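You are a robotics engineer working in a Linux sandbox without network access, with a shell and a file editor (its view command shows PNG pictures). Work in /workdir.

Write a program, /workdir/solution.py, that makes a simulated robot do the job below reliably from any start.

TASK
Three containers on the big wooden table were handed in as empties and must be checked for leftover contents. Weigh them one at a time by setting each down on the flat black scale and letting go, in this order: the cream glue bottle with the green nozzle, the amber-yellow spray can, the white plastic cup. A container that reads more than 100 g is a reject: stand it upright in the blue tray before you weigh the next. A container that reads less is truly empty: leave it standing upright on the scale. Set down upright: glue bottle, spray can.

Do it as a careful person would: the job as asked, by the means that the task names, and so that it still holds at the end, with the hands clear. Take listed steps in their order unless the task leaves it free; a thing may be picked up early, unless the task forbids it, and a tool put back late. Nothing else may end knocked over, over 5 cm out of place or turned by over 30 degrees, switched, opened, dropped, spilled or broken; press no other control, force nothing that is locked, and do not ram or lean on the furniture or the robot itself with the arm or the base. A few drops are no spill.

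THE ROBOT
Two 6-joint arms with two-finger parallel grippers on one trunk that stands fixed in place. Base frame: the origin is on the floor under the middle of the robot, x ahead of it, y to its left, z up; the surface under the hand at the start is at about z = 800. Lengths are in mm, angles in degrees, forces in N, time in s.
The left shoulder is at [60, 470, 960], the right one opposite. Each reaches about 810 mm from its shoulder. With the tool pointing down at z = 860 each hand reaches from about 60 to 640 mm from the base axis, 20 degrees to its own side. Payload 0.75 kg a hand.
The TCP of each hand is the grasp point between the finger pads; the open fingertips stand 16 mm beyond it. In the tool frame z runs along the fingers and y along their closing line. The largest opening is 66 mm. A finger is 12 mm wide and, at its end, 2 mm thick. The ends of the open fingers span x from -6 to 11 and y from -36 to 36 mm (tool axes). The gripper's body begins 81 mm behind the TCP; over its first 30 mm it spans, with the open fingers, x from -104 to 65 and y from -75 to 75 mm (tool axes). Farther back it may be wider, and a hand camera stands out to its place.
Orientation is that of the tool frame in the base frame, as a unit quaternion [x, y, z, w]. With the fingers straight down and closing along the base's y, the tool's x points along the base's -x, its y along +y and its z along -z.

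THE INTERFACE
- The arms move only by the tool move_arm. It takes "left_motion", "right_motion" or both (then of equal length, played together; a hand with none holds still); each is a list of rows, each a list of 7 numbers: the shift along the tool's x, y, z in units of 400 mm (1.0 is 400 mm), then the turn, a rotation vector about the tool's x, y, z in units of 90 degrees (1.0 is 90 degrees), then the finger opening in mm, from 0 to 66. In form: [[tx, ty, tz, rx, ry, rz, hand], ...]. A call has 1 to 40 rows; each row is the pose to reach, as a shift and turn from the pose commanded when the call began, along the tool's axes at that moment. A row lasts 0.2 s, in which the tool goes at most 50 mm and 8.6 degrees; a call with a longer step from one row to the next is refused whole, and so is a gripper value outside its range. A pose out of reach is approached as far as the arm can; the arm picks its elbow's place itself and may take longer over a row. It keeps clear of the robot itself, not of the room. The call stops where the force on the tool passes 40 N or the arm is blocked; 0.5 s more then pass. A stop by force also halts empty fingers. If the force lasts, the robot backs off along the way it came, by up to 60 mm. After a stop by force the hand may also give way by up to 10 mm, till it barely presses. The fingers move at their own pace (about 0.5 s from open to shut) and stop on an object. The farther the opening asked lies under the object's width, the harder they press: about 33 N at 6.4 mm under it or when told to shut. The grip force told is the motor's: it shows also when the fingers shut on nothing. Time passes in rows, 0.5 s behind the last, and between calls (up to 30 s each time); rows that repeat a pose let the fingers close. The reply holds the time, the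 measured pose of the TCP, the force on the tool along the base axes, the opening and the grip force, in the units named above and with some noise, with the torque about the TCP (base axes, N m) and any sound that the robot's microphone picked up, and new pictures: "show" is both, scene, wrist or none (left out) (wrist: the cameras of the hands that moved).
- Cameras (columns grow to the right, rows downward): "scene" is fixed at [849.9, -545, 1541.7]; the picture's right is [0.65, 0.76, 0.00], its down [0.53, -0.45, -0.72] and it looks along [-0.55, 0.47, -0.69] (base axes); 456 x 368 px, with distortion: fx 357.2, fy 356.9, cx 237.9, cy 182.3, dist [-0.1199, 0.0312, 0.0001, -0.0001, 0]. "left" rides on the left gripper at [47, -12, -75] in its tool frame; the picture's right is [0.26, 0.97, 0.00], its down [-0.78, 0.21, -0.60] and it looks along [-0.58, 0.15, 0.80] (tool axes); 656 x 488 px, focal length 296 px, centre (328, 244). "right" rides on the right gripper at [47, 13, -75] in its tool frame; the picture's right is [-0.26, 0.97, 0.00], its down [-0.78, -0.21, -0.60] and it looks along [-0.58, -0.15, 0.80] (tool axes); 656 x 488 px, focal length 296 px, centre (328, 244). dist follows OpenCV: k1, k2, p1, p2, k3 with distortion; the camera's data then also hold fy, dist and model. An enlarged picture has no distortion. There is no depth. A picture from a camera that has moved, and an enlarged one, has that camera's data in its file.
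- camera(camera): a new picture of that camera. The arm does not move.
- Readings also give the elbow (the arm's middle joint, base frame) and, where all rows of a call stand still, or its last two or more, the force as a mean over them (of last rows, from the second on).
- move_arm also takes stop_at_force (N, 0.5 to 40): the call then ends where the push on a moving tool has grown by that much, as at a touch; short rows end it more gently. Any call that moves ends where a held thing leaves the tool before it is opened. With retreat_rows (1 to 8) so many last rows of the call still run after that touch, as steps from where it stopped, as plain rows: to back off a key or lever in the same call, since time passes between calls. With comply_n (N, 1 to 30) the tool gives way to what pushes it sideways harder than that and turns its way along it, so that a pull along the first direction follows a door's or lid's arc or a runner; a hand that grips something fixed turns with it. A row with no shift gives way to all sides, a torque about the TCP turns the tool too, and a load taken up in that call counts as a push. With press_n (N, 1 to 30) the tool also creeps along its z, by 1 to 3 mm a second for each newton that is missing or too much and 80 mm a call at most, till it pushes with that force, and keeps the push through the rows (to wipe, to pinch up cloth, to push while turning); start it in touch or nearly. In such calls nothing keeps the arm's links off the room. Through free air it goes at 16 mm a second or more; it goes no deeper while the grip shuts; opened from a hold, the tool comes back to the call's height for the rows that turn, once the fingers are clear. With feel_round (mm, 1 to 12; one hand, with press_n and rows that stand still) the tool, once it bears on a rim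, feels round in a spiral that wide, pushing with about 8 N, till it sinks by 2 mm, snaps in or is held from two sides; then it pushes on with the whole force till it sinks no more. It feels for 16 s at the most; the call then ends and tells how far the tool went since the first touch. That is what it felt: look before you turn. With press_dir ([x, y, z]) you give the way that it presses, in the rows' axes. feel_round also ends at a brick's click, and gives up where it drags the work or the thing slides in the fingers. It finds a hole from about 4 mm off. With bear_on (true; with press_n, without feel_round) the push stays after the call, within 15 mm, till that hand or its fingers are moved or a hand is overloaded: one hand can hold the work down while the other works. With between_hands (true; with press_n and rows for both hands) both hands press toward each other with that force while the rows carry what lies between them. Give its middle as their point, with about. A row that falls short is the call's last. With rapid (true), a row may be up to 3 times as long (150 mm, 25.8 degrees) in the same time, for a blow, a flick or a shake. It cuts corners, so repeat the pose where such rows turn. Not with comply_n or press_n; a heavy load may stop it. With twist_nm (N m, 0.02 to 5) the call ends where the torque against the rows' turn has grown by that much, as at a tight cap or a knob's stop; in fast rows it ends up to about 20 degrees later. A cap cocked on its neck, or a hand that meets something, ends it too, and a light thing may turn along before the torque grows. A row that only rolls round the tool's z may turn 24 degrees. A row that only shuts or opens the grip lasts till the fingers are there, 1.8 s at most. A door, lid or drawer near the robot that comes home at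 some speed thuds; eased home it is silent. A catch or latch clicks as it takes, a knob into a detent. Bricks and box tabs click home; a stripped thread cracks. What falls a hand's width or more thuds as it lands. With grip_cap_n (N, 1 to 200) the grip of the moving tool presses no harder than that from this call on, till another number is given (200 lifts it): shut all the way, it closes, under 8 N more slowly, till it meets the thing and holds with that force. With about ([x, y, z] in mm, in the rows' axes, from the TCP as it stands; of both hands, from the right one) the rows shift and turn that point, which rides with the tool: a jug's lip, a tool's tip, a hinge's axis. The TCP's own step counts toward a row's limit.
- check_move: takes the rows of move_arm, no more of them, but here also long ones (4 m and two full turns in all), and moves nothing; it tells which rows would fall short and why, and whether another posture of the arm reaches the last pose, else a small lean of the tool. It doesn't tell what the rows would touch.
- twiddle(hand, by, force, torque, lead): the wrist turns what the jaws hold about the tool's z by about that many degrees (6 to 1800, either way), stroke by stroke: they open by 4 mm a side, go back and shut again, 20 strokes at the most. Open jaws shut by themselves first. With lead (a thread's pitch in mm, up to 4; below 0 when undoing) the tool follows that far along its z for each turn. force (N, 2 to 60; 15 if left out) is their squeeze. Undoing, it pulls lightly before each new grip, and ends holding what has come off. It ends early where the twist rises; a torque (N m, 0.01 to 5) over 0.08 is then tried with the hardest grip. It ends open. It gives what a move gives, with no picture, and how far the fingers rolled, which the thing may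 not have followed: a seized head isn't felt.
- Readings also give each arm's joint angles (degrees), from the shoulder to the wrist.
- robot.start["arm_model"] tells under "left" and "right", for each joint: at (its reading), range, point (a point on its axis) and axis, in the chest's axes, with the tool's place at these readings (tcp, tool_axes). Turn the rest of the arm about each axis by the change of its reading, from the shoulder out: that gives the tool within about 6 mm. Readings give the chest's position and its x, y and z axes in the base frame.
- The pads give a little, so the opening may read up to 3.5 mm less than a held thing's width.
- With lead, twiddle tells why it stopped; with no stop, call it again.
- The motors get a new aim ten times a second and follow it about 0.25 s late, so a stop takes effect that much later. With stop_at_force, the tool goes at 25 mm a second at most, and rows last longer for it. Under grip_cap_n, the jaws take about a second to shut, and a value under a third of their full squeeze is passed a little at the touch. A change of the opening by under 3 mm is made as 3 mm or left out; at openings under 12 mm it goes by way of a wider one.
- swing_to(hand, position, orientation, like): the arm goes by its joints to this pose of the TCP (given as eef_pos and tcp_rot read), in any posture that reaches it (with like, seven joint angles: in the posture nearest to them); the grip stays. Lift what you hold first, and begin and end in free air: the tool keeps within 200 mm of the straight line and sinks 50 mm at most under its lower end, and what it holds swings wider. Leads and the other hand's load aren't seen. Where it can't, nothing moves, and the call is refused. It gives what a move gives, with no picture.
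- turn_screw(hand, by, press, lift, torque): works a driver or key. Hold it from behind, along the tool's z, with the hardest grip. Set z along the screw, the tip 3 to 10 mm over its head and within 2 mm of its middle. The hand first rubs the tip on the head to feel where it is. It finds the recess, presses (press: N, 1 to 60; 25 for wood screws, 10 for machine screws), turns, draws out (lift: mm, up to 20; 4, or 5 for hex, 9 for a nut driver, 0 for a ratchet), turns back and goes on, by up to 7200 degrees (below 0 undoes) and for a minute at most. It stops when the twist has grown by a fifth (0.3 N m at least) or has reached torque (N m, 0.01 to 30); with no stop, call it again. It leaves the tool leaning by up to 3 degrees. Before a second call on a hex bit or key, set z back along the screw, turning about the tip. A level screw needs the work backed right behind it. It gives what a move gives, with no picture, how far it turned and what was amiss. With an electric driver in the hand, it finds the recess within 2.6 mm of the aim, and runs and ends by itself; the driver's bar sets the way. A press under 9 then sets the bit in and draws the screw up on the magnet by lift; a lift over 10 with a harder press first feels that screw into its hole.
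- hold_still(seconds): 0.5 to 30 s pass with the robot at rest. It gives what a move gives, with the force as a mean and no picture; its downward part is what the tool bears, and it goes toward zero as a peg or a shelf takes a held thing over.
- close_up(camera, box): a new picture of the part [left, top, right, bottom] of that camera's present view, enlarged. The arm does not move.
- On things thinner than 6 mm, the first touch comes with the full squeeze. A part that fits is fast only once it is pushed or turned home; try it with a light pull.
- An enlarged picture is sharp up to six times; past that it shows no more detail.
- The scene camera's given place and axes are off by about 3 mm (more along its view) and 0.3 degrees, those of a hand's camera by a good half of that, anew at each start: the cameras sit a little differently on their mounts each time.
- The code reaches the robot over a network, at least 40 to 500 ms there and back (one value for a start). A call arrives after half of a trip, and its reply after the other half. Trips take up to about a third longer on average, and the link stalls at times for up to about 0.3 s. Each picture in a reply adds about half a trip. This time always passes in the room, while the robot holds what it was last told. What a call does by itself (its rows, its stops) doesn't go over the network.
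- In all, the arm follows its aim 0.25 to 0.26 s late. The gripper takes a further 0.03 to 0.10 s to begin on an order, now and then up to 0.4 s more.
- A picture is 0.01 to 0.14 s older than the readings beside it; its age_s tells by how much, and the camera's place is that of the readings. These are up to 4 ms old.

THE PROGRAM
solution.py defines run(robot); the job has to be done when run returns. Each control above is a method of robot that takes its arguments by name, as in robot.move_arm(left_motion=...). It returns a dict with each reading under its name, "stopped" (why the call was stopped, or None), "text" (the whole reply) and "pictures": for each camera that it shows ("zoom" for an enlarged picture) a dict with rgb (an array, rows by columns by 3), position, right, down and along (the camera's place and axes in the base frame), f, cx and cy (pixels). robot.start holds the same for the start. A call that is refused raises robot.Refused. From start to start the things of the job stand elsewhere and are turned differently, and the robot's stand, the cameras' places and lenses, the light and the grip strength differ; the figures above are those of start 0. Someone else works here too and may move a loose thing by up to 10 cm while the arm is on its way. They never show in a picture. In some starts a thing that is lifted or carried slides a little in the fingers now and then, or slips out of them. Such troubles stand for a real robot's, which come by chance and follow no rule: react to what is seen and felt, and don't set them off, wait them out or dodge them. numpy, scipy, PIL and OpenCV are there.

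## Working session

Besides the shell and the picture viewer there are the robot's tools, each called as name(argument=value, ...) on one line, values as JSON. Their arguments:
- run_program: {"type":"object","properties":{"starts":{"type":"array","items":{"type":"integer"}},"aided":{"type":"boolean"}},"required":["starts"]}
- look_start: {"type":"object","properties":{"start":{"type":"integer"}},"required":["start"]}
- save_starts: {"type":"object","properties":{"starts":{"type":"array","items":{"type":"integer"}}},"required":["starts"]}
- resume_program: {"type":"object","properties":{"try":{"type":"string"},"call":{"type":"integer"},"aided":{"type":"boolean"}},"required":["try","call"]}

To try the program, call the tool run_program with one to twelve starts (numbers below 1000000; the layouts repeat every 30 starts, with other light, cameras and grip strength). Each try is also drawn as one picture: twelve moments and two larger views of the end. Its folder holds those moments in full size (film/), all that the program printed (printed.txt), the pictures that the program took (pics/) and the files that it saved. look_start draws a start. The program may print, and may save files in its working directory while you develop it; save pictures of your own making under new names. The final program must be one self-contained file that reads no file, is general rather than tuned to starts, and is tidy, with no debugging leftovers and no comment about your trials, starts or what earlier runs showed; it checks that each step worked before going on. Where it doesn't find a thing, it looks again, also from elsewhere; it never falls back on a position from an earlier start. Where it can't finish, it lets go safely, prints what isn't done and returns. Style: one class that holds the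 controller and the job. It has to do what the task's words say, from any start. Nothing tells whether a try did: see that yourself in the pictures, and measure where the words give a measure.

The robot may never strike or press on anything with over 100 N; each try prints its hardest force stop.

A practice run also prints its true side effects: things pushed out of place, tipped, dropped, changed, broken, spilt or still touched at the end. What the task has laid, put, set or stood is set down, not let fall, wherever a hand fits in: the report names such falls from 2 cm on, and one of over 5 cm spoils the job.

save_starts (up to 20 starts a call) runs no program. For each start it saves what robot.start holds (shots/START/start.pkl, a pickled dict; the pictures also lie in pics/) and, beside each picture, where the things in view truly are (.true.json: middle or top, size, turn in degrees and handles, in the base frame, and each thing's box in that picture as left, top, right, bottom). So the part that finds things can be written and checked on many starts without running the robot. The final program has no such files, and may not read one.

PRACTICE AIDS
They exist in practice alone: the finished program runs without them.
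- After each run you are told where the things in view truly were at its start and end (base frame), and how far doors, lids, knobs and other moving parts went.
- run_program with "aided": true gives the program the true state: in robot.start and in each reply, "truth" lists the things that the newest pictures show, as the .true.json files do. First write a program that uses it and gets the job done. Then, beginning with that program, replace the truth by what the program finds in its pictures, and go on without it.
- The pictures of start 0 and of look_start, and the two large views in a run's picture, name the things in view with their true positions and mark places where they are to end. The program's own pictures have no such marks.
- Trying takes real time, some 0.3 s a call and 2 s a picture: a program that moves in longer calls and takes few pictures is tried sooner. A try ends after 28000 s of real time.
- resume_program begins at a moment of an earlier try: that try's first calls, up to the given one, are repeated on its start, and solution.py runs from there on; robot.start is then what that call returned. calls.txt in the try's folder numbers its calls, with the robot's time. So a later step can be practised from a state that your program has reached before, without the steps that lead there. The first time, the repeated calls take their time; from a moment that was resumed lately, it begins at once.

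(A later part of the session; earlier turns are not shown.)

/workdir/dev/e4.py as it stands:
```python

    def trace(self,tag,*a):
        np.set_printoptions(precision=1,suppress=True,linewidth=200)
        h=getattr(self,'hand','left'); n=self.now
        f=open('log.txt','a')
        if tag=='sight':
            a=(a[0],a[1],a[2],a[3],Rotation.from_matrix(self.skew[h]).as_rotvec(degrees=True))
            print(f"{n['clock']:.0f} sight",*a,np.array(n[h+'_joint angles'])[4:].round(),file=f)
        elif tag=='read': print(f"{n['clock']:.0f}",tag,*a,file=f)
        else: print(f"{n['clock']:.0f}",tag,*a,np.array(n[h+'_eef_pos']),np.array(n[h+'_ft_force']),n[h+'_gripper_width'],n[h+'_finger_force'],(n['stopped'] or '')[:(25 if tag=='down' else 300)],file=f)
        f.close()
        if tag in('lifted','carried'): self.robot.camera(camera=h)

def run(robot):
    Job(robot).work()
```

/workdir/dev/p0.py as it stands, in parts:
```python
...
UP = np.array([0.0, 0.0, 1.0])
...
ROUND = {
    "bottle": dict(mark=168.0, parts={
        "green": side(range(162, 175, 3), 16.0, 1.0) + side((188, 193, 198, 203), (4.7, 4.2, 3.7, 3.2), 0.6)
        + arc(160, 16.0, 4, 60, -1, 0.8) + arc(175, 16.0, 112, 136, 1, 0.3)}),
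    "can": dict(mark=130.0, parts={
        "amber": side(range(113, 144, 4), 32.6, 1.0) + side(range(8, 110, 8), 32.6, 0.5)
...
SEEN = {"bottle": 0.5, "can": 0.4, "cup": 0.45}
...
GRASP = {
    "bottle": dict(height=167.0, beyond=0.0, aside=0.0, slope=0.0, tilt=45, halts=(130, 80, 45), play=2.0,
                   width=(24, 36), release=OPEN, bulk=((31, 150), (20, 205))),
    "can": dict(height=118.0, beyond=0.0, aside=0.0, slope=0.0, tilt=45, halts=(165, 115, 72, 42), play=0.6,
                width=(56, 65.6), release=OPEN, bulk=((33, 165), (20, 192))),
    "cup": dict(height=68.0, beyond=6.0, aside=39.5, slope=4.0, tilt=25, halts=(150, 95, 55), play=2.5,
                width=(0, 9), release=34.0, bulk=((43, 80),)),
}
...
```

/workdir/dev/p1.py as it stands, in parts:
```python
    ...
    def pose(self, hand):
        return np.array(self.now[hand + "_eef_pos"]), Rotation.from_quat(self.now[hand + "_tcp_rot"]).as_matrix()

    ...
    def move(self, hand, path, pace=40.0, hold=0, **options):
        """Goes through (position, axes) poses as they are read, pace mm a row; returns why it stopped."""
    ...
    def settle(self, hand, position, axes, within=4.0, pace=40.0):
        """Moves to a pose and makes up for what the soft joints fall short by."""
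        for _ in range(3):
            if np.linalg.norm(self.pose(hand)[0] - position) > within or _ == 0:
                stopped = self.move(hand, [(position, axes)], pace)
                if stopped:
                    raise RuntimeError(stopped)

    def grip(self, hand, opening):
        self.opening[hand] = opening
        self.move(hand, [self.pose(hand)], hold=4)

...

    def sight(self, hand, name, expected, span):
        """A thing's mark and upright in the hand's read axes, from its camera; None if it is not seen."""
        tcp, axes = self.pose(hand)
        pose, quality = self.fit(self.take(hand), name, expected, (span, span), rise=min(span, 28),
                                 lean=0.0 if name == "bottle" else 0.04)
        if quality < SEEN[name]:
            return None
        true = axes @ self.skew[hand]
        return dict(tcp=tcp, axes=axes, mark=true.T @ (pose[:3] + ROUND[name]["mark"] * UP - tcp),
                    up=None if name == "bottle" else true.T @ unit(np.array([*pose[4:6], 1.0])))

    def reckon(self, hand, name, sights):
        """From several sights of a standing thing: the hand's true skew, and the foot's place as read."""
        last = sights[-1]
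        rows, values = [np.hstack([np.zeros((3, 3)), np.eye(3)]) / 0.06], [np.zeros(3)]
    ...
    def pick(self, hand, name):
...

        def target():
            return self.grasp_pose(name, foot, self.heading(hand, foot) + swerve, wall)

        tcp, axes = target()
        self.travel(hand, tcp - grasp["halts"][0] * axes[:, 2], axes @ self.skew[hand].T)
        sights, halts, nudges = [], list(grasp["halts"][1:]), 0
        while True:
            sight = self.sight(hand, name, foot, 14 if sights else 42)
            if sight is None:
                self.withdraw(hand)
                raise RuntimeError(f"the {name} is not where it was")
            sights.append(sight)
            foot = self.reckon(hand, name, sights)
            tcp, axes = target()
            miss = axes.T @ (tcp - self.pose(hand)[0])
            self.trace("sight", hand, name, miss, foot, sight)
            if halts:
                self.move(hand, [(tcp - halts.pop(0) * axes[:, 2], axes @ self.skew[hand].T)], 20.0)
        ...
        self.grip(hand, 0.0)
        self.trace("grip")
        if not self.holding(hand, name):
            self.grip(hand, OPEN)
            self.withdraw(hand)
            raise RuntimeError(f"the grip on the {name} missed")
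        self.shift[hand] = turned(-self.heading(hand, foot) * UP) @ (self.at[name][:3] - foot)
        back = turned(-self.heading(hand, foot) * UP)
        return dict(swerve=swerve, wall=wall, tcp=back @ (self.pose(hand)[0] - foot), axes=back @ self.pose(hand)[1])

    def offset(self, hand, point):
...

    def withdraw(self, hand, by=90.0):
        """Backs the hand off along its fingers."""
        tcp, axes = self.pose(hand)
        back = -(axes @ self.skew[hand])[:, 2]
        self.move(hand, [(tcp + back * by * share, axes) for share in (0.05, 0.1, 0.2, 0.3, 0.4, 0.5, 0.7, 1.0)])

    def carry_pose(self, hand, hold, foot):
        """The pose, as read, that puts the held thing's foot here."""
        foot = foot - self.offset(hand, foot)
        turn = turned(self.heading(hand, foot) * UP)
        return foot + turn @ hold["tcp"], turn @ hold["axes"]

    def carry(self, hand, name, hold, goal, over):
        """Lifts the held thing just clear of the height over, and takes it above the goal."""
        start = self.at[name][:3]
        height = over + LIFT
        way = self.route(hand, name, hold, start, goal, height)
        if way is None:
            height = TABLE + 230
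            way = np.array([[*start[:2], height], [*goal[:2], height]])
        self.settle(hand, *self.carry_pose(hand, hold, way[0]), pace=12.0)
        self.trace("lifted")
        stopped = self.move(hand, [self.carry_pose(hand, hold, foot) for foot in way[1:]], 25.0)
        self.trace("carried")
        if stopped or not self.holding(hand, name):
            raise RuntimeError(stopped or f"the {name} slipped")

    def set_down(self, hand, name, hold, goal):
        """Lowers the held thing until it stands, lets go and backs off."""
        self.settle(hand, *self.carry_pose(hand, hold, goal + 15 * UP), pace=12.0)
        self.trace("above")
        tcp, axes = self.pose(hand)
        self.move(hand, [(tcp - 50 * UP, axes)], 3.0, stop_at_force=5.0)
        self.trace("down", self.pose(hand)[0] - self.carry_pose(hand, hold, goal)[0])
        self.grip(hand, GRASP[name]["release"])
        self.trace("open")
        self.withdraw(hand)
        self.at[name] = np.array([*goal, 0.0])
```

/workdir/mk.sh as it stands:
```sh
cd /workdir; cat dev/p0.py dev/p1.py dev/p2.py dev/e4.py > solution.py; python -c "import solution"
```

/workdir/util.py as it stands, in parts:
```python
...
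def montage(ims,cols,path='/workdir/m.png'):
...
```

```bash
cd /workdir && grep -hE " (above|press|open|away) " runs/008_start[23]/log.txt | sed 's/\.0\([],]\)/\1/g' | cut -c1-150; head -12 runs/008_start2/text.txt
```

```text
25 above bottle [-0.  -1.7 14.7] ([465, -29, 932], 2, [828, 1036]) [476.7 -23.2 996.8] [ 2.5 -5.4  4. ] 28.2 20.7 
28 press [ 2.5 -2.7  3.3] ([466, -30, 921], 1, [818, 1024]) [479.2 -24.2 985.4] [ 4.3 -7.9  5.5] 28.2 21.2 
31 press [ 2.6 -2.6  3.3] ([466, -30, 921], 1, [818, 1024]) [479.3 -24.1 985.4] [ 4.9 -7.6  6.3] 28.2 20.9 
34 open [ 2.7 -2.6  3.1] ([468, -31, 920], 0, [818, 1023]) [479.4 -24.1 985.2] [ 2.9 -5.6  1.7] 66.0 0.0 
36 away ([468, -31, 920], 0, [818, 1023]) [ 426.7    6.6 1028.4] [ 12.5 -18.    2.2] 66.0 0.1 
66 above bottle [-1.2  2.3 15.7] ([375, -483, 921], 2, [817, 1025]) [ 383.4 -483.7  984.6] [-1.7  1.3  5.1] 28.1 21.4 
69 press [-1.4  1.2  2.4] ([375, -483, 908], 2, [804, 1012]) [ 383.2 -484.8  971.3] [-0.9 -0.1  4.5] 28.1 20.5 
72 press [0.6 1.1 1.4] ([376, -483, 907], 1, [804, 1010]) [ 385.2 -484.9  970.3] [-1.3  2.6  7.4] 28.1 21.6 
75 open [0.5 1.  1.3] ([378, -484, 906], 0, [804, 1009]) [ 385.1 -485.   970.2] [-2.9 -1.9 -2.8] 66.0 0.1 
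77 away ([378, -484, 906], 0, [804, 1009]) [ 318.9 -481.8 1019.1] [ 2.9 -0.9 -9. ] 66.0 0.0 
108 above can [-0.1 -1.4 16.2] ([468, -25, 920], 1, [832, 1009]) [472.6 -19.2 949.1] [-13.8  14.2  -4.1] 64.2 20.6 
111 press [ 3.9 -5.4  2.4] ([472, -30, 907], 1, [818, 995]) [476.6 -23.2 935.3] [ 5.6 -5.4  5.8] 64.2 20.9 
114 press [ 4.3 -5.6  2.2] ([472, -30, 906], 1, [818, 995]) [477.  -23.4 935.1] [ 1.9 -3.3  6.2] 64.2 20.9 
116 open [ 3.9 -5.9  2. ] ([472, -31, 906], 0, [818, 994]) [476.6 -23.7 934.9] [ 3.2 -3.9  2. ] 66.0 0.1 
119 away ([472, -31, 906], 0, [818, 994]) [435.3  27.2 974.8] [ 12.3 -14.1  -1.2] 66.0 0.1 
175 above can [-0.6 -0.9 15.8] ([326, -351, 908], 1, [819, 996]) [ 328.4 -351.3  938.3] [-1.8 -2.4  5.3] 63.7 20.1 
178 press [-0.6 -0.   5.8] ([326, -350, 898], 1, [810, 987]) [ 328.4 -350.4  928.3] [-0.7 -0.5  6.4] 63.7 20.6 
181 press [ 0.9  0.8 -0.4] ([327, -350, 892], 0, [804, 980]) [ 329.9 -349.6  922.1] [-1.  -0.4  8. ] 63.7 21.1 
184 open [ 1.   0.7 -0.4] ([328, -350, 892], 0, [804, 980]) [ 330.  -349.7  922.1] [-2.3 -0.4  0.7] 66.0 0.1 
186 away ([328, -350, 892], 0, [804, 980]) [ 269.7 -376.5  976.8] [ 5.1 -0.1 -8.9] 66.0 0.1 
209 above cup [ 1.2  0.8 15.1] ([471, -12, 877], 6, [832, 922]) [440.7  10.2 903.6] [2.2 1.7 5. ] 3.1 21.2 
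212 press [ 1.3  1.9 -0.6] ([471, -11, 862], 7, [816, 907]) [440.8  11.3 887.9] [ 3.9  5.1 10.2] 3.1 21.2 
215 press [ 1.4  1.9 -0.7] ([471, -11, 862], 7, [816, 908]) [440.9  11.3 887.8] [1.4 2.9 9. ] 3.1 20.9 
217 open [ 1.4  1.9 -0.6] ([472, -13, 858], 0, [818, 898]) [440.9  11.3 887.9] [0.4 0.  1. ] 34.1 0.0 
220 away ([461, -16, 858], 0, [818, 898]) [412.5 -13.8 940.4] [13.2 18.2 -0.6] 34.1 0.0 
26 above bottle [ 1.5 -1.2 15.5] ([472, -28, 935], 0, [832, 1038]) [ 482.   -32.2 1000. ] [ 4.3 -3.   2.1] 27.4 32.1 
29 press [ 1.9 -2.1  0.7] ([472, -29, 921], 1, [818, 1024]) [482.4 -33.1 985.2] [ 3.6 -3.8  7. ] 27.4 32.0 
32 press [ 1.9 -2.3  0.7] ([472, -29, 921], 1, [818, 1024]) [482.4 -33.3 985.2] [ 2.6 -3.2  6.7] 27.4 31.5 
35 open [ 2.1 -2.3  0.8] ([471, -28, 920], 0, [818, 1023]) [482.6 -33.3 985.3] [-1.1  1.1 -0.5] 65.9 0.0 
37 away ([471, -28, 920], 0, [818, 1023]) [ 441.    13.7 1025.7] [ 11.6 -15.9   1. ] 65.9 0.1 
76 above bottle [-0.4  1.5 13.4] ([410, -461, 921], 0, [818, 1023]) [ 421.  -463.4  984. ] [ 0.  -1.1  4.4] 27.4 30.1 
78 press [0.5 2.1 1.9] ([410, -461, 909], 0, [807, 1012]) [ 421.9 -462.8  972.5] [1.1 1.  4.8] 27.4 29.9 
82 press [ 2.1  1.7 -1.1] ([411, -461, 906], 0, [804, 1009]) [ 423.5 -463.2  969.5] [ 2.3 -0.9  5.9] 27.4 30.3 
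84 open [ 2.2  2.2 -1. ] ([411, -461, 906], 0, [804, 1009]) [ 423.6 -462.7  969.6] [0.7 1.5 0.3] 65.9 0.1 
87 away ([411, -461, 906], 0, [804, 1009]) [ 358.9 -465.5 1023.8] [ 6.8  0.2 -3.1] 65.9 0.1 
117 above can [-0.8 -0.9 12.8] ([467, -29, 916], 2, [827, 1006]) [471.3 -25.7 951.5] [ 2.3 -3.9  1.1] 63.4 29.8 
120 press [ 0.1 -1.3  3.5] ([468, -30, 907], 2, [818, 997]) [472.2 -26.1 942.2] [ 3.9 -6.2  6.2] 63.4 29.3 
123 press [ 0.4 -1.5  3.4] ([468, -30, 907], 2, [818, 996]) [472.5 -26.3 942.1] [ 2.7 -4.5  7.2] 63.4 29.7 
125 open [ 0.4 -1.5  3.3] ([469, -32, 906], 0, [818, 994]) [472.5 -26.3 942. ] [ 3.6 -2.6  1.3] 65.9 0.1 
128 away ([469, -32, 906], 0, [818, 994]) [432.4  22.  982.3] [ 12.1 -15.8  -1.9] 65.9 0.0 
166 above can [-1.2 -0.4 12.1] ([346, -339, 905], 0, [816, 993]) [ 349.9 -341.5  937.5] [-4.1 -3.6  0.5] 64.1 32.6 
169 press [0.8 1.3 1.8] ([348, -337, 895], 1, [806, 983]) [ 351.9 -339.8  927.2] [ 2.  -0.8  4.7] 64.1 32.9 
172 press [ 1.5  1.6 -0.6] ([349, -337, 892], 0, [804, 980]) [ 352.6 -339.5  924.8] [ 1.4 -1.1  7.2] 64.1 33.1 
174 open [ 1.3  1.5 -0.9] ([349, -337, 892], 0, [804, 980]) [ 352.4 -339.6  924.5] [-1.5  0.6 -3. ] 65.9 0.0 
177 away ([347, -337, 892], 0, [804, 980]) [ 294.2 -366.   980. ] [ 6.   3.7 -4.7] 65.9 0.0 
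200 above cup [ 2.8 -0.9 15.6] ([468, -29, 874], 2, [832, 915]) [442.8  -4.8 897.8] [3.1 2.9 4.7] 3.2 32.9 
204 press [3.2 0.2 0.1] ([468, -27, 859], 2, [817, 901]) [443.2  -3.7 882.3] [ 4.   4.2 10.5] 3.2 33.2 
206 press [3.1 0.3 0.1] ([468, -27, 859], 2, [817, 901]) [443.1  -3.6 882.3] [4.5 4.5 9.7] 3.2 33.1 
209 open [2.7 0.2 0. ] ([469, -27, 858], 0, [818, 898]) [442.7  -3.7 882.2] [-7.  -7.  -2.8] 34.6 0.0 
212 away ([464, -29, 858], 0, [818, 898]) [412.  -27.1 937.5] [13.5 17.  -0.4] 34.6 0.0 
clock: 28.1
left_eef_pos: [479.2, -24.2, 985.4]
left_tcp_rot: [0.228, 0.899, -0.09, 0.362]
left_ft_force: [4.3, -7.9, 5.5]
left_mean force: [4.69, -7.99, 5.49]
left_torque: [0.12, 0.09, 0.05]
left_gripper_width: 28.2
left_finger_force: 21.2
left_joint angles: [55.3, 36.0, 0.0, 61.3, -26.3, 45.5, 39.
clock: 31.0
left_eef_pos: [479.3, -24.1, 985.4]
left_tcp_rot: [0.227, 0.9, -0.089, 0.362]
```

```bash
cd /workdir && sed -n '/^13[0-9] /,/^17[0-9] /p' runs/008_start2/log.txt | cut -c1-200 | head -20; ls runs/008_start2/pics/*.png | sed -n '48,70p' | xargs -n1 basename | tr '\n' ' '
```

```text
131 sight right can [ 0.6  1.1 71.9] [475.3 -31.6 818.3] [-0.2 -0.4  0.2] [ 2. 25. -3.]
132 sight right can [-2.7  2.6 39.3] [476.1 -31.  820. ] [-0.1 -0.9 -0.1] [ 0. 23. -1.]
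134 sight right can [-2.   0.7 38.8] [476.1 -31.1 819.9] [-0.  -0.9 -0.2] [-0. 23.  0.]
135 sight right can [-1.4 -0.  38.7] [476.3 -31.2 819.8] [ 0.  -0.9 -0.2] [-0. 23.  0.]
137 in [-1.4 -0.6  3.3] [473.6 -33.3 939.1] [-11.  -11.3   0.7] 66.0 0.0 
139 grip [474.  -32.7 939.1] [-10.3 -12.    0.4] 65.2 21.8 
142 lifted [474.2 -32.  998.5] [  5.2   7.  -12. ] 64.4 21.2 
147 carried [ 330.3 -344.6 1005.2] [0.4 0.8 1.8] 0.0 16.8 stopped in row 18 (right hand): the held thing left the tool; the commanded pose is now the measured one
147 trouble [ 330.3 -344.6 1005.2] [0.4 0.8 1.8] 0.0 16.8 stopped in row 18 (right hand): the held thing left the tool; the commanded pose is now the measured one
158 sight right can [  5.   -0.4 168. ] [ 370.5 -282.6  801.5] [ 0.6 -0.8 -0.7] [ 2. 44. -2.]
160 sight right can [ -0.8  -1.7 120. ] [ 371.2 -282.5  803.2] [ 0.7 -1.1 -0.8] [ 1. 30. -0.]
162 sight right can [-3.9 -0.9 67.3] [ 369.4 -283.7  803.9] [ 0.7 -0.8 -0.4] [ 2. 19. -1.]
163 sight right can [-1.4  0.2 41.9] [ 368.3 -283.3  804. ] [ 0.3 -0.6 -0.5] [ 7. 13. -7.]
166 in [ 0.9 -1.1 -0.2] [ 368.4 -282.   922.5] [-10.3  -5.5   3. ] 65.8 0.5 
168 grip [ 368.9 -280.7  922.5] [-7.  -4.5  1.3] 63.7 21.0 
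171 lifted [ 369.6 -282.3  992.9] [  3.8   0.8 -13. ] 63.7 21.5 
107_scene.png 108_zoom.png 109_scene.png 110_zoom.png 111_scene.png 113_right.png 115_right.png 118_right.png 120_right.png 122_right.png 124_right.png 130_right.png 133_right.png 134_right.png 135_scene.png 138_right.png 140_scene.png 142_right.png 144_right.png 146_right.png 149_right.png 154_right.png 157_right.png 
```

```bash
cd /workdir && python -c "
from util import *
ims=[np.array(Image.open('runs/008_start2/pics/'+f+'.png').convert('RGB')) for f in ['130_right','133_right','135_scene','138_right','140_scene','142_right']]
montage([cv2.resize(i,(525,390)) for i in ims],3)"; cat runs/008_start2/printed.txt
```

```text
bottle: 420 g
can: 390 g
can: stopped in row 18 (right hand): the held thing left the tool; the commanded pose is now the measured one
cup: 25 g
```

View /workdir/m.png

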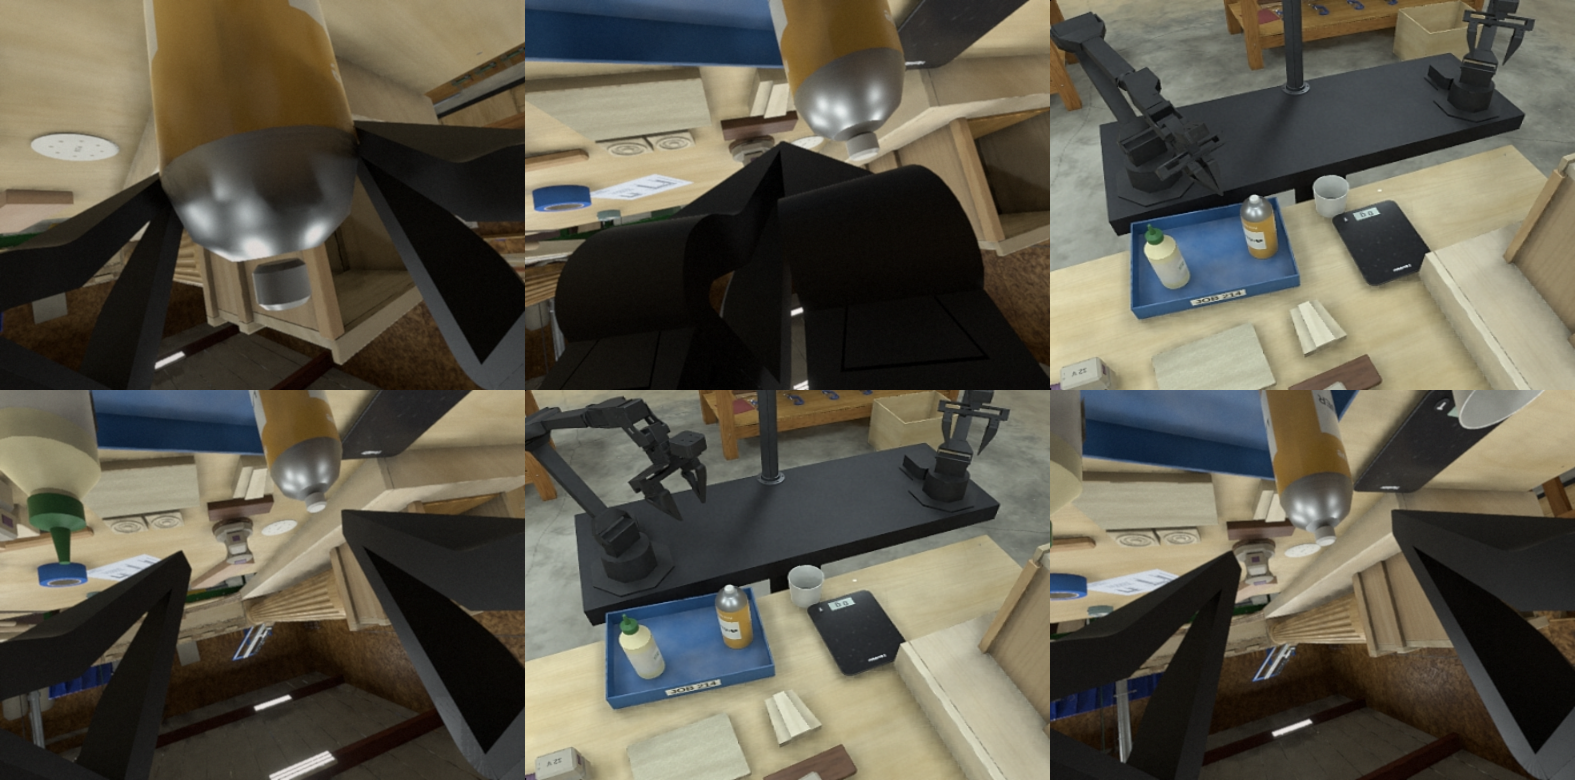

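```bash
cd /workdir && cat > dev/h1.py <<'E'
import sys; sys.path.insert(0,'/workdir')
from util import *
import glob
ims=[]
for run in sys.argv[1:]:
  for f in sorted(glob.glob(f'runs/{run}/pics/*_[lr]*.png')):
    im=np.array(Image.open(f).convert('RGB')).astype(int)
    am=((im[...,0]>1.25*im[...,1])&(im[...,1]>2.2*im[...,2])&(im[...,0]>70))
    w=am[30].sum()
    if w>200:
        im=cv2.resize(im.astype('u1'),(328,244)); cv2.putText(im,run+' '+f.split('/')[-1],(3,235),0,.45,(255,255,0)); ims.append(im)
montage(ims[:25],5)
E
python dev/h1.py 008_start2 008_start3 007_start2
```

```text
Traceback (most recent call last):
  File "/workdir/dev/h1.py", line 12, in <module>
    montage(ims[:25],5)
    ~~~~~~~^^^^^^^^^^^^
  File "/workdir/util.py", line 32, in montage
    h=max(i.shape[0] for i in ims);w=max(i.shape[1] for i in ims)
ValueError: max() iterable argument is empty
```

View /workdir/m.png

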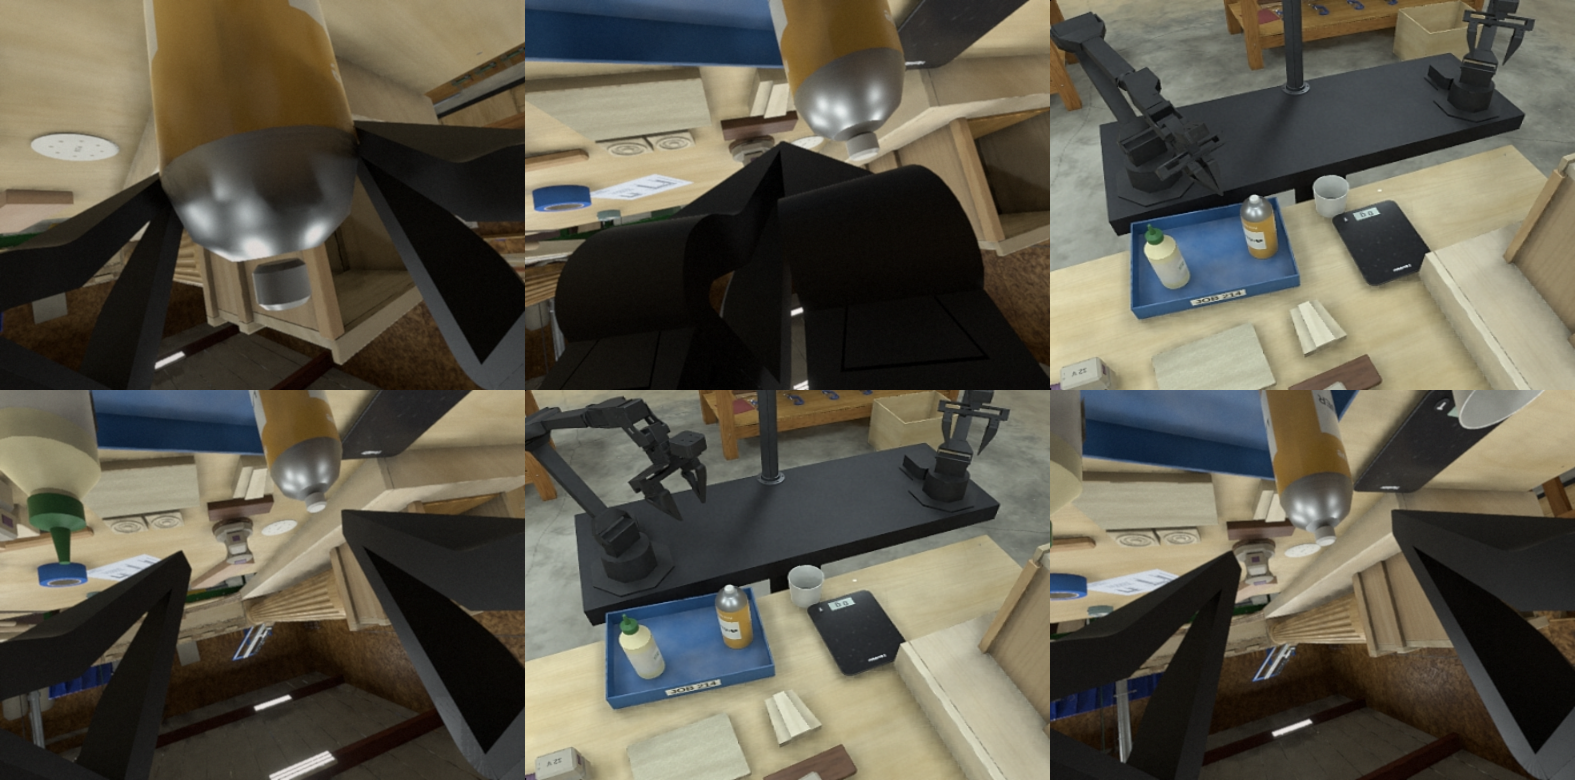

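```bash
cd /workdir && sed -i 's/1.25\*im/1.15*im/; s/2.2\*im/1.7*im/; s/>70))/>50))/; s/w>200/w>170/' dev/h1.py && python dev/h1.py 008_start2 008_start3 007_start2
```

```text
(no output)
```

View /workdir/m.png

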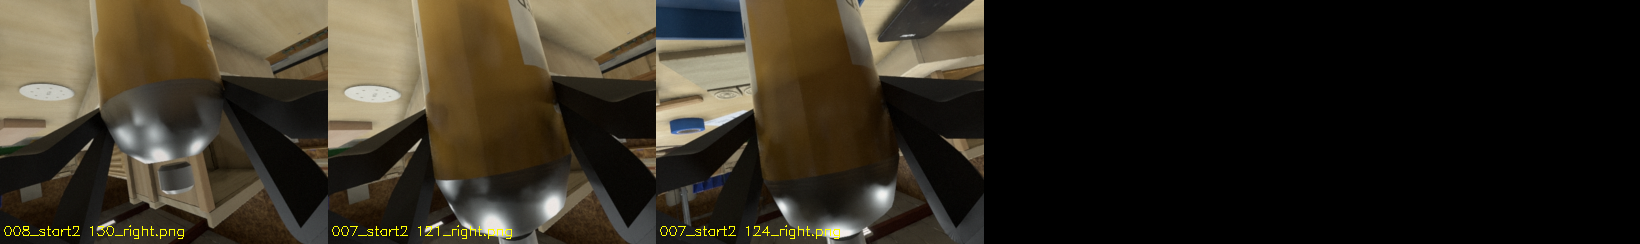

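```bash
cd /workdir && python - <<'E'
s=open('dev/p1.py').read()
s=s.replace('''    def sight(self, hand, name, expected, span):''','''    def sight(self, hand, name, expected, span, rise):''')
s=s.replace("rise=min(span, 28),","rise=rise,")
s=s.replace("sight = self.sight(hand, name, foot, 14 if sights else 42)","sight = self.sight(hand, name, foot, *((14, 14) if sights else (42, 28)))")
s=s.replace('''        if quality < SEEN[name]:''','''        self.q = round(quality, 2)
        if quality < SEEN[name]:''')
s=s.replace('''        return dict(swerve=swerve, wall=wall, tcp=back @ (self.pose(hand)[0] - foot), axes=back @ self.pose(hand)[1])
''','''        tcp, axes = self.pose(hand)
        return dict(swerve=swerve, wall=wall, tcp=back @ (tcp - foot), axes=back @ axes,
                    mark=(axes @ self.skew[hand]).T @ (foot + ROUND[name]["mark"] * UP - tcp))

    def slide(self, hand, name, hold):
        """How far the held thing has sunk in the fingers; None if the hand's camera doesn't make it out."""
        tcp, axes = self.pose(hand)
        true = axes @ self.skew[hand]
        sight = self.sight(hand, name, tcp + true @ hold["mark"] - (ROUND[name]["mark"] + 14) * UP, 5, 24)
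        self.trace("slide", name, self.q, sight and true @ (sight["mark"] - hold["mark"]))
        return sight and (true @ (hold["mark"] - sight["mark"]))[2]
''')
a=s.index("    def withdraw"); b=s.index("    def carry_pose")
s=s[:a]+'''    def withdraw(self, hand, name):
        """Backs the hand off along its fingers; out of the cup it goes straight up."""
        tcp, axes = self.pose(hand)
        back = UP if name == "cup" else -(axes @ self.skew[hand])[:, 2]
        self.move(hand, [(tcp + back * far, axes) for far in (5, 10, 20, 30, 40, 50, 70, 90, 110)])

'''+s[b:]
s=s.replace("self.withdraw(hand)","self.withdraw(hand, name)")
s=s.replace('''        self.settle(hand, *self.carry_pose(hand, hold, way[0]), pace=12.0)
        self.trace("lifted")
''','''        self.slide(hand, name, hold)
        self.settle(hand, *self.carry_pose(hand, hold, way[0]), pace=12.0)
        self.slide(hand, name, hold)
''').replace('''        self.trace("carried")
''','''        self.trace("carried")
        self.slide(hand, name, hold)
''')
a=s.index("    def set_down")
s=s[:a]+'''    def touch_down(self, hand):
        """Lets the hand sink under a light push until it gets no farther."""
        for push in (4, 5, 5, 6, 6, 6, 6, 6):
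            height = self.pose(hand)[0][2]
            self.move(hand, [self.pose(hand)], hold=9, press_n=push, press_dir=list(-self.aim[hand][2]))
            if push > 4 and height - self.pose(hand)[0][2] < 1.0:
                break

    def set_down(self, hand, name, hold, goal):
        """Lowers the held thing until it stands, lets go and backs off."""
        self.settle(hand, *self.carry_pose(hand, hold, goal + 12 * UP), pace=12.0)
        self.touch_down(hand)
        self.trace("down", self.pose(hand)[0] - self.carry_pose(hand, hold, goal)[0])
        self.grip(hand, GRASP[name]["release"])
        self.withdraw(hand, name)
        self.at[name] = np.array([*goal, 0.0])
'''
open('dev/p1.py','w').write(s)
s=open('dev/p2.py').read().replace("self.withdraw(hand)","self.withdraw(hand, name)")
open('dev/p2.py','w').write(s)
s=open('dev/p0.py').read().replace("width=(0, 9), release=34.0","width=(1, 9), release=26.0")
open('dev/p0.py','w').write(s)
s=open('dev/e4.py').read().replace("        if tag in('lifted','carried'): self.robot.camera(camera=h)\n","").replace("elif tag=='read':","elif tag in('read','slide'):")
open('dev/e4.py','w').write(s)
E
sh mk.sh
```

```text
(no output)
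```

run_program(starts=[2,5,6,7,8,9,10,11])

```text
start 2: the program ran to its end; ended at 200 s after 140 calls; force stops 0; side effects: none; picture: runs/009_start2/film.png
truly, at the start (base frame, mm): glue bottle middle [338.0, 130.0, 902.0], turned -168.0 degrees; parts scale pan top [468.0, -25.0, 818.0], turned -90.0 degrees; picking tray top [354.0, -395.0, 804.0], turned 83.0 degrees; lacquer spray can middle [380.0, 243.0, 888.0], turned -132.0 degrees; mixing cup middle [298.0, -90.0, 840.0], turned -90.0 degrees; lacquer spray can nozzle middle [380.0, 243.0, 985.0], slid to -0.0 (shut 0.0, open 5.0); parts scale tare button middle [364.0, -80.0, 819.0], slid to -0.0 (shut 0.0, open 2.0); picking tray middle [354.0, -395.0, 825.0], turned 83.0 degrees; parts scale middle [450.0, -25.0, 809.0], turned -90.0 degrees; poplar keystone middle [600.0, -250.0, 815.0], turned -85.0 degrees; rough poplar panel middle [620.0, -460.0, 809.0], turned -88.0 degrees; walnut test board middle [730.0, -260.0, 811.0], turned -87.0 degrees
truly, at the end (base frame, mm): glue bottle middle [377.0, -487.0, 906.0], turned 142.0 degrees; picking tray top [354.0, -395.0, 804.0], turned 83.0 degrees; lacquer spray can middle [350.0, -345.0, 892.0], turned -165.0 degrees; mixing cup middle [468.0, -17.0, 858.0], turned -98.0 degrees; parts scale middle [450.0, -25.0, 809.0], turned -90.0 degrees; parts scale tare button middle [364.0, -80.0, 819.0], slid to -0.0 (shut 0.0, open 2.0); lacquer spray can nozzle middle [350.0, -345.0, 989.0], slid to -0.0 (shut 0.0, open 5.0); poplar keystone middle [600.0, -250.0, 815.0], turned -85.0 degrees
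truly, parts that move: lacquer spray can nozzle slides from 0 (shut) to 5 (open) mm: -0 at the start, -0 to -0 on the way, -0 at the end; parts scale tare button slides from 0 (shut) to 2 (open) mm: -0 at the start, -0 to -0 on the way, -0 at the end; doweled stile left dowel slides from 0 (shut) to 14 (open) mm: 0 at the start, 0 to 0 on the way, 0 at the end; cordless driver switch slides from 0 (shut) to 12 (open) mm: 0 at the start, 0 to 0 on the way, 0 at the end; cordless driver direction switch slides from 0 (shut) to 12 (open) mm: 0 at the start, 0 to 0 on the way, 0 at the end
bottle: 420 g
can: 390 g
cup: 25 g

start 5: the program crashed; ended at 294 s after 252 calls; force stops 5, the hardest at 40 N; side effects: lacquer can tipped; picture: runs/009_start5/film.png
truly, at the start (base frame, mm): glue bottle middle [349.0, 363.0, 902.0], turned -145.0 degrees; parts scale pan top [468.0, 75.0, 818.0], turned -90.0 degrees; picking tray top [368.0, -277.0, 804.0], turned -100.0 degrees; lacquer spray can middle [503.0, 208.0, 888.0], turned -93.0 degrees; mixing cup middle [298.0, 10.0, 840.0], turned -90.0 degrees; parts scale tare button middle [364.0, 20.0, 819.0], slid to -0.0 (shut 0.0, open 2.0); picking tray middle [368.0, -277.0, 825.0], turned -100.0 degrees; lacquer spray can nozzle middle [503.0, 208.0, 985.0], slid to -0.0 (shut 0.0, open 5.0); parts scale middle [450.0, 75.0, 809.0], turned -90.0 degrees; poplar keystone middle [600.0, -150.0, 815.0], turned -85.0 degrees; rough poplar panel middle [620.0, -360.0, 809.0], turned -88.0 degrees
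truly, at the end (base frame, mm): glue bottle middle [378.0, -352.0, 906.0], turned 145.0 degrees; parts scale pan top [468.0, 75.0, 818.0], turned -90.0 degrees; picking tray top [368.0, -277.0, 804.0], turned -100.0 degrees; lacquer spray can middle [413.0, -45.0, 832.0], turned -86.0 degrees; mixing cup middle [298.0, 10.0, 840.0], turned -90.0 degrees; picking tray middle [368.0, -277.0, 825.0], turned -100.0 degrees; lacquer spray can nozzle middle [316.0, -51.0, 832.0], slid to -0.0 (shut 0.0, open 5.0)
truly, parts that move: parts scale tare button slides from 0 (shut) to 2 (open) mm: -0 at the start, -0 to -0 on the way, -0 at the end; lacquer spray can nozzle slides from 0 (shut) to 5 (open) mm: -0 at the start, -0 to -0 on the way, -0 at the end; cordless driver direction switch slides from 0 (shut) to 12 (open) mm: 0 at the start, 0 to 0 on the way, 0 at the end; doweled stile left dowel slides from 0 (shut) to 14 (open) mm: 0 at the start, 0 to 0 on the way, 0 at the end
bottle: stopped in row 2 (left hand): the held thing left the tool; the commanded pose is now the measured one
bottle: 420 g
bottle: stopped in row 4 (right hand): the force on the tool passed its limit at 40 N (the readings are from after the stop); the commanded pose is now the measured one
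can: 390 g
can: stopped in row 2 (right hand): the force on the tool passed its limit at 40 N (the readings are from after the stop); the commanded pose is now the measured one
can: stopped in row 1 (right hand): the force on the tool passed its limit at 40 N (the readings are from after the stop); the commanded pose is now the measured one
can: stopped in row 1 (right hand): the force on the tool passed its limit at 40 N (the readings are from after the stop); the commanded pose is now the measured one
can: stopped in row 1 (right hand): the force on the tool passed its limit at 40 N (the readings are from after the stop); the commanded pose is now the measured one
can: the can is not where it was
can: the can is not where it was
Traceback (most recent call last):
  File "solution.py", line 826, in run
    Job(robot).work()
    ~~~~~~~~~~~~~~~^^
  File "solution.py", line 810, in work
    self.bring(name, "tray")
    ~~~~~~~~~~^^^^^^^^^^^^^^
  File "solution.py", line 798, in bring
    raise RuntimeError(f"the {name} did not get to the {box}")
RuntimeError: the can did not get to the tray

start 6: the program ran to its end; ended at 362 s after 283 calls; force stops 6, the hardest at 40 N; side effects: none; picture: runs/009_start6/film.png
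truly, at the start (base frame, mm): glue bottle middle [368.0, 219.0, 902.0], turned 57.0 degrees; parts scale pan top [468.0, 75.0, 818.0], turned -90.0 degrees; picking tray top [345.0, -283.0, 804.0], turned 92.0 degrees; lacquer spray can middle [523.0, 310.0, 888.0], turned 178.0 degrees; mixing cup middle [298.0, 10.0, 840.0], turned -90.0 degrees; parts scale tare button middle [364.0, 20.0, 819.0], slid to -0.0 (shut 0.0, open 2.0); picking tray middle [345.0, -283.0, 825.0], turned 92.0 degrees; parts scale middle [450.0, 75.0, 809.0], turned -90.0 degrees; lacquer spray can nozzle middle [523.0, 310.0, 985.0], slid to -0.0 (shut 0.0, open 5.0); poplar keystone middle [600.0, -150.0, 815.0], turned -85.0 degrees; rough poplar panel middle [620.0, -360.0, 809.0], turned -88.0 degrees
truly, at the end (base frame, mm): glue bottle middle [380.0, -362.0, 906.0], turned 13.0 degrees; picking tray top [345.0, -283.0, 804.0], turned 92.0 degrees; lacquer spray can middle [316.0, -196.0, 892.0], turned 130.0 degrees; mixing cup middle [472.0, 78.0, 858.0], turned -67.0 degrees; lacquer spray can nozzle middle [316.0, -196.0, 989.0], slid to -0.0 (shut 0.0, open 5.0); picking tray middle [345.0, -283.0, 825.0], turned 92.0 degrees
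truly, parts that move: parts scale tare button slides from 0 (shut) to 2 (open) mm: -0 at the start, -0 to -0 on the way, -0 at the end; lacquer spray can nozzle slides from 0 (shut) to 5 (open) mm: -0 at the start, -0 to -0 on the way, -0 at the end; cordless driver direction switch slides from 0 (shut) to 12 (open) mm: 0 at the start, 0 to 0 on the way, 0 at the end; doweled stile left dowel slides from 0 (shut) to 14 (open) mm: 0 at the start, 0 to 0 on the way, 0 at the end
bottle: 420 g
bottle: stopped in row 4 (right hand): the force on the tool passed its limit at 40 N (the readings are from after the stop); the commanded pose is now the measured one
can: 390 g
can: stopped in row 1 (right hand): the force on the tool passed its limit at 40 N (the readings are from after the stop); the commanded pose is now the measured one
can: stopped in row 2 (right hand): the force on the tool passed its limit at 40 N (the readings are from after the stop); the commanded pose is now the measured one
can: stopped in row 2 (right hand): the force on the tool passed its limit at 40 N (the readings are from after the stop); the commanded pose is now the measured one
can: stopped in row 3 (right hand): the force on the tool passed its limit at 40 N (the readings are from after the stop); the commanded pose is now the measured one
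can: stopped in row 3 (right hand): the force on the tool passed its limit at 40 N (the readings are from after the stop); the commanded pose is now the measured one
cup: 25 g

start 7: the program ran to its end; ended at 264 s after 186 calls; force stops 1, the hardest at 40 N; side effects: lacquer can tipped; picking tray tipped; lacquer can on the floor; picking tray on the floor; picking tray was pushed out of place; lacquer can was dropped, not set down; picture: runs/009_start7/film.png
truly, at the start (base frame, mm): glue bottle middle [447.0, 314.0, 902.0], turned -111.0 degrees; parts scale pan top [518.0, 75.0, 818.0], turned -90.0 degrees; picking tray top [424.0, -230.0, 804.0], turned -95.0 degrees; lacquer spray can middle [563.0, 293.0, 888.0], turned 73.0 degrees; mixing cup middle [348.0, 10.0, 840.0], turned -90.0 degrees; lacquer spray can nozzle middle [563.0, 293.0, 985.0], slid to -0.0 (shut 0.0, open 5.0); parts scale tare button middle [414.0, 20.0, 819.0], slid to -0.0 (shut 0.0, open 2.0); picking tray middle [424.0, -230.0, 825.0], turned -95.0 degrees; parts scale middle [500.0, 75.0, 809.0], turned -90.0 degrees
truly, at the end (base frame, mm): glue bottle middle [454.0, -319.0, 902.0], turned -151.0 degrees; parts scale pan top [518.0, 75.0, 818.0], turned -90.0 degrees; mixing cup middle [518.0, 76.0, 858.0], turned -60.0 degrees; parts scale middle [500.0, 75.0, 809.0], turned -90.0 degrees; parts scale tare button middle [414.0, 20.0, 819.0], slid to -0.0 (shut 0.0, open 2.0); poplar keystone middle [650.0, -150.0, 815.0], turned -85.0 degrees; walnut test board middle [780.0, -160.0, 811.0], turned -87.0 degrees; sander battery pack middle [834.0, -177.0, 880.0], turned 10.0 degrees
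truly, parts that move: lacquer spray can nozzle slides from 0 (shut) to 5 (open) mm: -0 at the start, -0 to -0 on the way, -0 at the end; parts scale tare button slides from 0 (shut) to 2 (open) mm: -0 at the start, -0 to -0 on the way, -0 at the end; doweled stile left dowel slides from 0 (shut) to 14 (open) mm: 0 at the start, 0 to 0 on the way, 0 at the end
bottle: 420 g
can: 390 g
can: stopped in row 2 (right hand): the force on the tool passed its limit at 40 N (the readings are from after the stop); the commanded pose is now the measured one
cup: 25 g

start 8: the program ran to its end; ended at 266 s after 147 calls; force stops 0; side effects: none; picture: runs/009_start8/film.png
truly, at the start (base frame, mm): glue bottle middle [362.0, 210.0, 902.0], turned 27.0 degrees; parts scale pan top [468.0, -25.0, 818.0], turned -90.0 degrees; picking tray top [385.0, -408.0, 804.0], turned -82.0 degrees; lacquer spray can middle [501.0, 203.0, 888.0], turned 102.0 degrees; mixing cup middle [298.0, -90.0, 840.0], turned -90.0 degrees; lacquer spray can nozzle middle [501.0, 203.0, 985.0], slid to -0.0 (shut 0.0, open 5.0); parts scale tare button middle [364.0, -80.0, 819.0], slid to -0.0 (shut 0.0, open 2.0); parts scale middle [450.0, -25.0, 809.0], turned -90.0 degrees; picking tray middle [385.0, -408.0, 825.0], turned -82.0 degrees; poplar keystone middle [600.0, -250.0, 815.0], turned -85.0 degrees
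truly, at the end (base frame, mm): glue bottle middle [355.0, -502.0, 906.0], turned -59.0 degrees; picking tray top [385.0, -408.0, 804.0], turned -82.0 degrees; lacquer spray can middle [348.0, -337.0, 892.0], turned 50.0 degrees; mixing cup middle [468.0, -16.0, 858.0], turned -89.0 degrees; parts scale middle [450.0, -25.0, 809.0], turned -90.0 degrees; parts scale tare button middle [364.0, -80.0, 819.0], slid to -0.0 (shut 0.0, open 2.0); lacquer spray can nozzle middle [348.0, -337.0, 989.0], slid to -0.0 (shut 0.0, open 5.0); poplar keystone middle [600.0, -250.0, 815.0], turned -85.0 degrees
truly, parts that move: lacquer spray can nozzle slides from 0 (shut) to 5 (open) mm: -0 at the start, -0 to -0 on the way, -0 at the end; parts scale tare button slides from 0 (shut) to 2 (open) mm: -0 at the start, -0 to -0 on the way, -0 at the end; cordless driver direction switch slides from 0 (shut) to 12 (open) mm: 0 at the start, 0 to 0 on the way, 0 at the end; doweled stile left dowel slides from 0 (shut) to 14 (open) mm: 0 at the start, 0 to 0 on the way, 0 at the end; cordless driver switch slides from 0 (shut) to 12 (open) mm: 0 at the start, 0 to 0 on the way, 0 at the end
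bottle: 420 g
can: 390 g
cup: 25 g

start 9: the program ran to its end; ended at 260 s after 179 calls; force stops 0; side effects: none; picture: runs/009_start9/film.png
truly, at the start (base frame, mm): glue bottle middle [365.0, 148.0, 902.0], turned 160.0 degrees; parts scale pan top [468.0, -25.0, 818.0], turned -90.0 degrees; picking tray top [370.0, -354.0, 804.0], turned 90.0 degrees; lacquer spray can middle [470.0, 244.0, 888.0], turned -1.0 degrees; mixing cup middle [298.0, -90.0, 840.0], turned -90.0 degrees; parts scale tare button middle [364.0, -80.0, 819.0], slid to -0.0 (shut 0.0, open 2.0); parts scale middle [450.0, -25.0, 809.0], turned -90.0 degrees; picking tray middle [370.0, -354.0, 825.0], turned 90.0 degrees; poplar keystone middle [600.0, -250.0, 815.0], turned -85.0 degrees
truly, at the end (base frame, mm): glue bottle middle [391.0, -424.0, 906.0], turned 118.0 degrees; picking tray top [370.0, -354.0, 804.0], turned 90.0 degrees; lacquer spray can middle [342.0, -275.0, 892.0], turned -49.0 degrees; mixing cup middle [470.0, -25.0, 858.0], turned -88.0 degrees; parts scale middle [450.0, -25.0, 809.0], turned -90.0 degrees; parts scale tare button middle [364.0, -80.0, 819.0], slid to -0.0 (shut 0.0, open 2.0); lacquer spray can nozzle middle [342.0, -275.0, 989.0], slid to -0.0 (shut 0.0, open 5.0); poplar keystone middle [600.0, -250.0, 815.0], turned -85.0 degrees
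truly, parts that move: parts scale tare button slides from 0 (shut) to 2 (open) mm: -0 at the start, -0 to -0 on the way, -0 at the end; lacquer spray can nozzle slides from 0 (shut) to 5 (open) mm: -0 at the start, -0 to -0 on the way, -0 at the end; cordless driver switch slides from 0 (shut) to 12 (open) mm: 0 at the start, 0 to 0 on the way, 0 at the end; doweled stile left dowel slides from 0 (shut) to 14 (open) mm: 0 at the start, 0 to 0 on the way, 0 at the end
bottle: 420 g
can: the can is not where it was
can: 390 g
cup: 25 g

start 10: the program ran to its end; ended at 315 s after 171 calls; force stops 1, the hardest at 40 N; side effects: none; picture: runs/009_start10/film.png
truly, at the start (base frame, mm): glue bottle middle [431.0, 209.0, 902.0], turned 56.0 degrees; parts scale pan top [518.0, 25.0, 818.0], turned -90.0 degrees; picking tray top [409.0, -380.0, 804.0], turned -101.0 degrees; lacquer spray can middle [538.0, 255.0, 888.0], turned 108.0 degrees; mixing cup middle [348.0, -40.0, 840.0], turned -90.0 degrees; lacquer spray can nozzle middle [538.0, 255.0, 985.0], slid to -0.0 (shut 0.0, open 5.0); parts scale tare button middle [414.0, -30.0, 819.0], slid to -0.0 (shut 0.0, open 2.0); picking tray middle [409.0, -380.0, 825.0], turned -101.0 degrees; parts scale middle [500.0, 25.0, 809.0], turned -90.0 degrees; poplar keystone middle [650.0, -200.0, 815.0], turned -85.0 degrees; rough poplar panel middle [670.0, -410.0, 809.0], turned -88.0 degrees
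truly, at the end (base frame, mm): glue bottle middle [428.0, -465.0, 906.0], turned 1.0 degrees; parts scale pan top [518.0, 25.0, 818.0], turned -90.0 degrees; picking tray top [409.0, -380.0, 804.0], turned -101.0 degrees; lacquer spray can middle [376.0, -327.0, 892.0], turned 69.0 degrees; mixing cup middle [520.0, 26.0, 858.0], turned -70.0 degrees; lacquer spray can nozzle middle [376.0, -327.0, 989.0], slid to -0.0 (shut 0.0, open 5.0); parts scale middle [500.0, 25.0, 809.0], turned -90.0 degrees; parts scale tare button middle [414.0, -30.0, 819.0], slid to -0.0 (shut 0.0, open 2.0); poplar keystone middle [650.0, -200.0, 815.0], turned -85.0 degrees; picking tray middle [409.0, -380.0, 825.0], turned -101.0 degrees; walnut test board middle [780.0, -210.0, 811.0], turned -87.0 degrees; sander battery pack middle [834.0, -227.0, 880.0], turned 10.0 degrees
truly, parts that move: lacquer spray can nozzle slides from 0 (shut) to 5 (open) mm: -0 at the start, -0 to -0 on the way, -0 at the end; parts scale tare button slides from 0 (shut) to 2 (open) mm: -0 at the start, -0 to -0 on the way, -0 at the end; cordless driver switch slides from 0 (shut) to 12 (open) mm: 0 at the start, 0 to 0 on the way, 0 at the end; doweled stile left dowel slides from 0 (shut) to 14 (open) mm: 0 at the start, 0 to 0 on the way, 0 at the end; cordless driver direction switch slides from 0 (shut) to 12 (open) mm: 0 at the start, 0 to 0 on the way, 0 at the end
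bottle: 420 g
bottle: stopped in row 3 (right hand): the force on the tool passed its limit at 40 N (the readings are from after the stop); the commanded pose is now the measured one
can: 390 g
cup: 25 g

start 11: the program ran to its end; ended at 323 s after 210 calls; force stops 0; side effects: none; picture: runs/009_start11/film.png
truly, at the start (base frame, mm): glue bottle middle [317.0, 190.0, 902.0], turned -41.0 degrees; parts scale pan top [468.0, -25.0, 818.0], turned -90.0 degrees; picking tray top [356.0, -377.0, 804.0], turned -95.0 degrees; lacquer spray can middle [466.0, 147.0, 888.0], turned 76.0 degrees; mixing cup middle [298.0, -90.0, 840.0], turned -90.0 degrees; lacquer spray can nozzle middle [466.0, 147.0, 985.0], slid to -0.0 (shut 0.0, open 5.0); parts scale tare button middle [364.0, -80.0, 819.0], slid to -0.0 (shut 0.0, open 2.0); picking tray middle [356.0, -377.0, 825.0], turned -95.0 degrees; parts scale middle [450.0, -25.0, 809.0], turned -90.0 degrees; poplar keystone middle [600.0, -250.0, 815.0], turned -85.0 degrees; rough poplar panel middle [620.0, -460.0, 809.0], turned -88.0 degrees
truly, at the end (base frame, mm): glue bottle middle [381.0, -468.0, 906.0], turned -95.0 degrees; picking tray top [356.0, -377.0, 804.0], turned -95.0 degrees; lacquer spray can middle [338.0, -331.0, 892.0], turned 47.0 degrees; mixing cup middle [471.0, -21.0, 858.0], turned -104.0 degrees; parts scale middle [450.0, -25.0, 809.0], turned -90.0 degrees; parts scale tare button middle [364.0, -80.0, 819.0], slid to -0.0 (shut 0.0, open 2.0); lacquer spray can nozzle middle [338.0, -331.0, 989.0], slid to -0.0 (shut 0.0, open 5.0); poplar keystone middle [600.0, -250.0, 815.0], turned -85.0 degrees
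truly, parts that move: lacquer spray can nozzle slides from 0 (shut) to 5 (open) mm: -0 at the start, -0 to -0 on the way, -0 at the end; parts scale tare button slides from 0 (shut) to 2 (open) mm: -0 at the start, -0 to -0 on the way, -0 at the end; cordless driver direction switch slides from 0 (shut) to 12 (open) mm: 0 at the start, 0 to 0 on the way, 0 at the end; doweled stile left dowel slides from 0 (shut) to 14 (open) mm: 0 at the start, 0 to 0 on the way, 0 at the end; cordless driver switch slides from 0 (shut) to 12 (open) mm: 0 at the start, 0 to 0 on the way, 0 at the end
bottle: the grip on the bottle missed
bottle: stopped in row 2 (left hand): the held thing left the tool; the commanded pose is now the measured one
bottle: the grip on the bottle missed
bottle: the grip on the bottle missed
bottle: 420 g
can: 390 g
cup: 25 g
```

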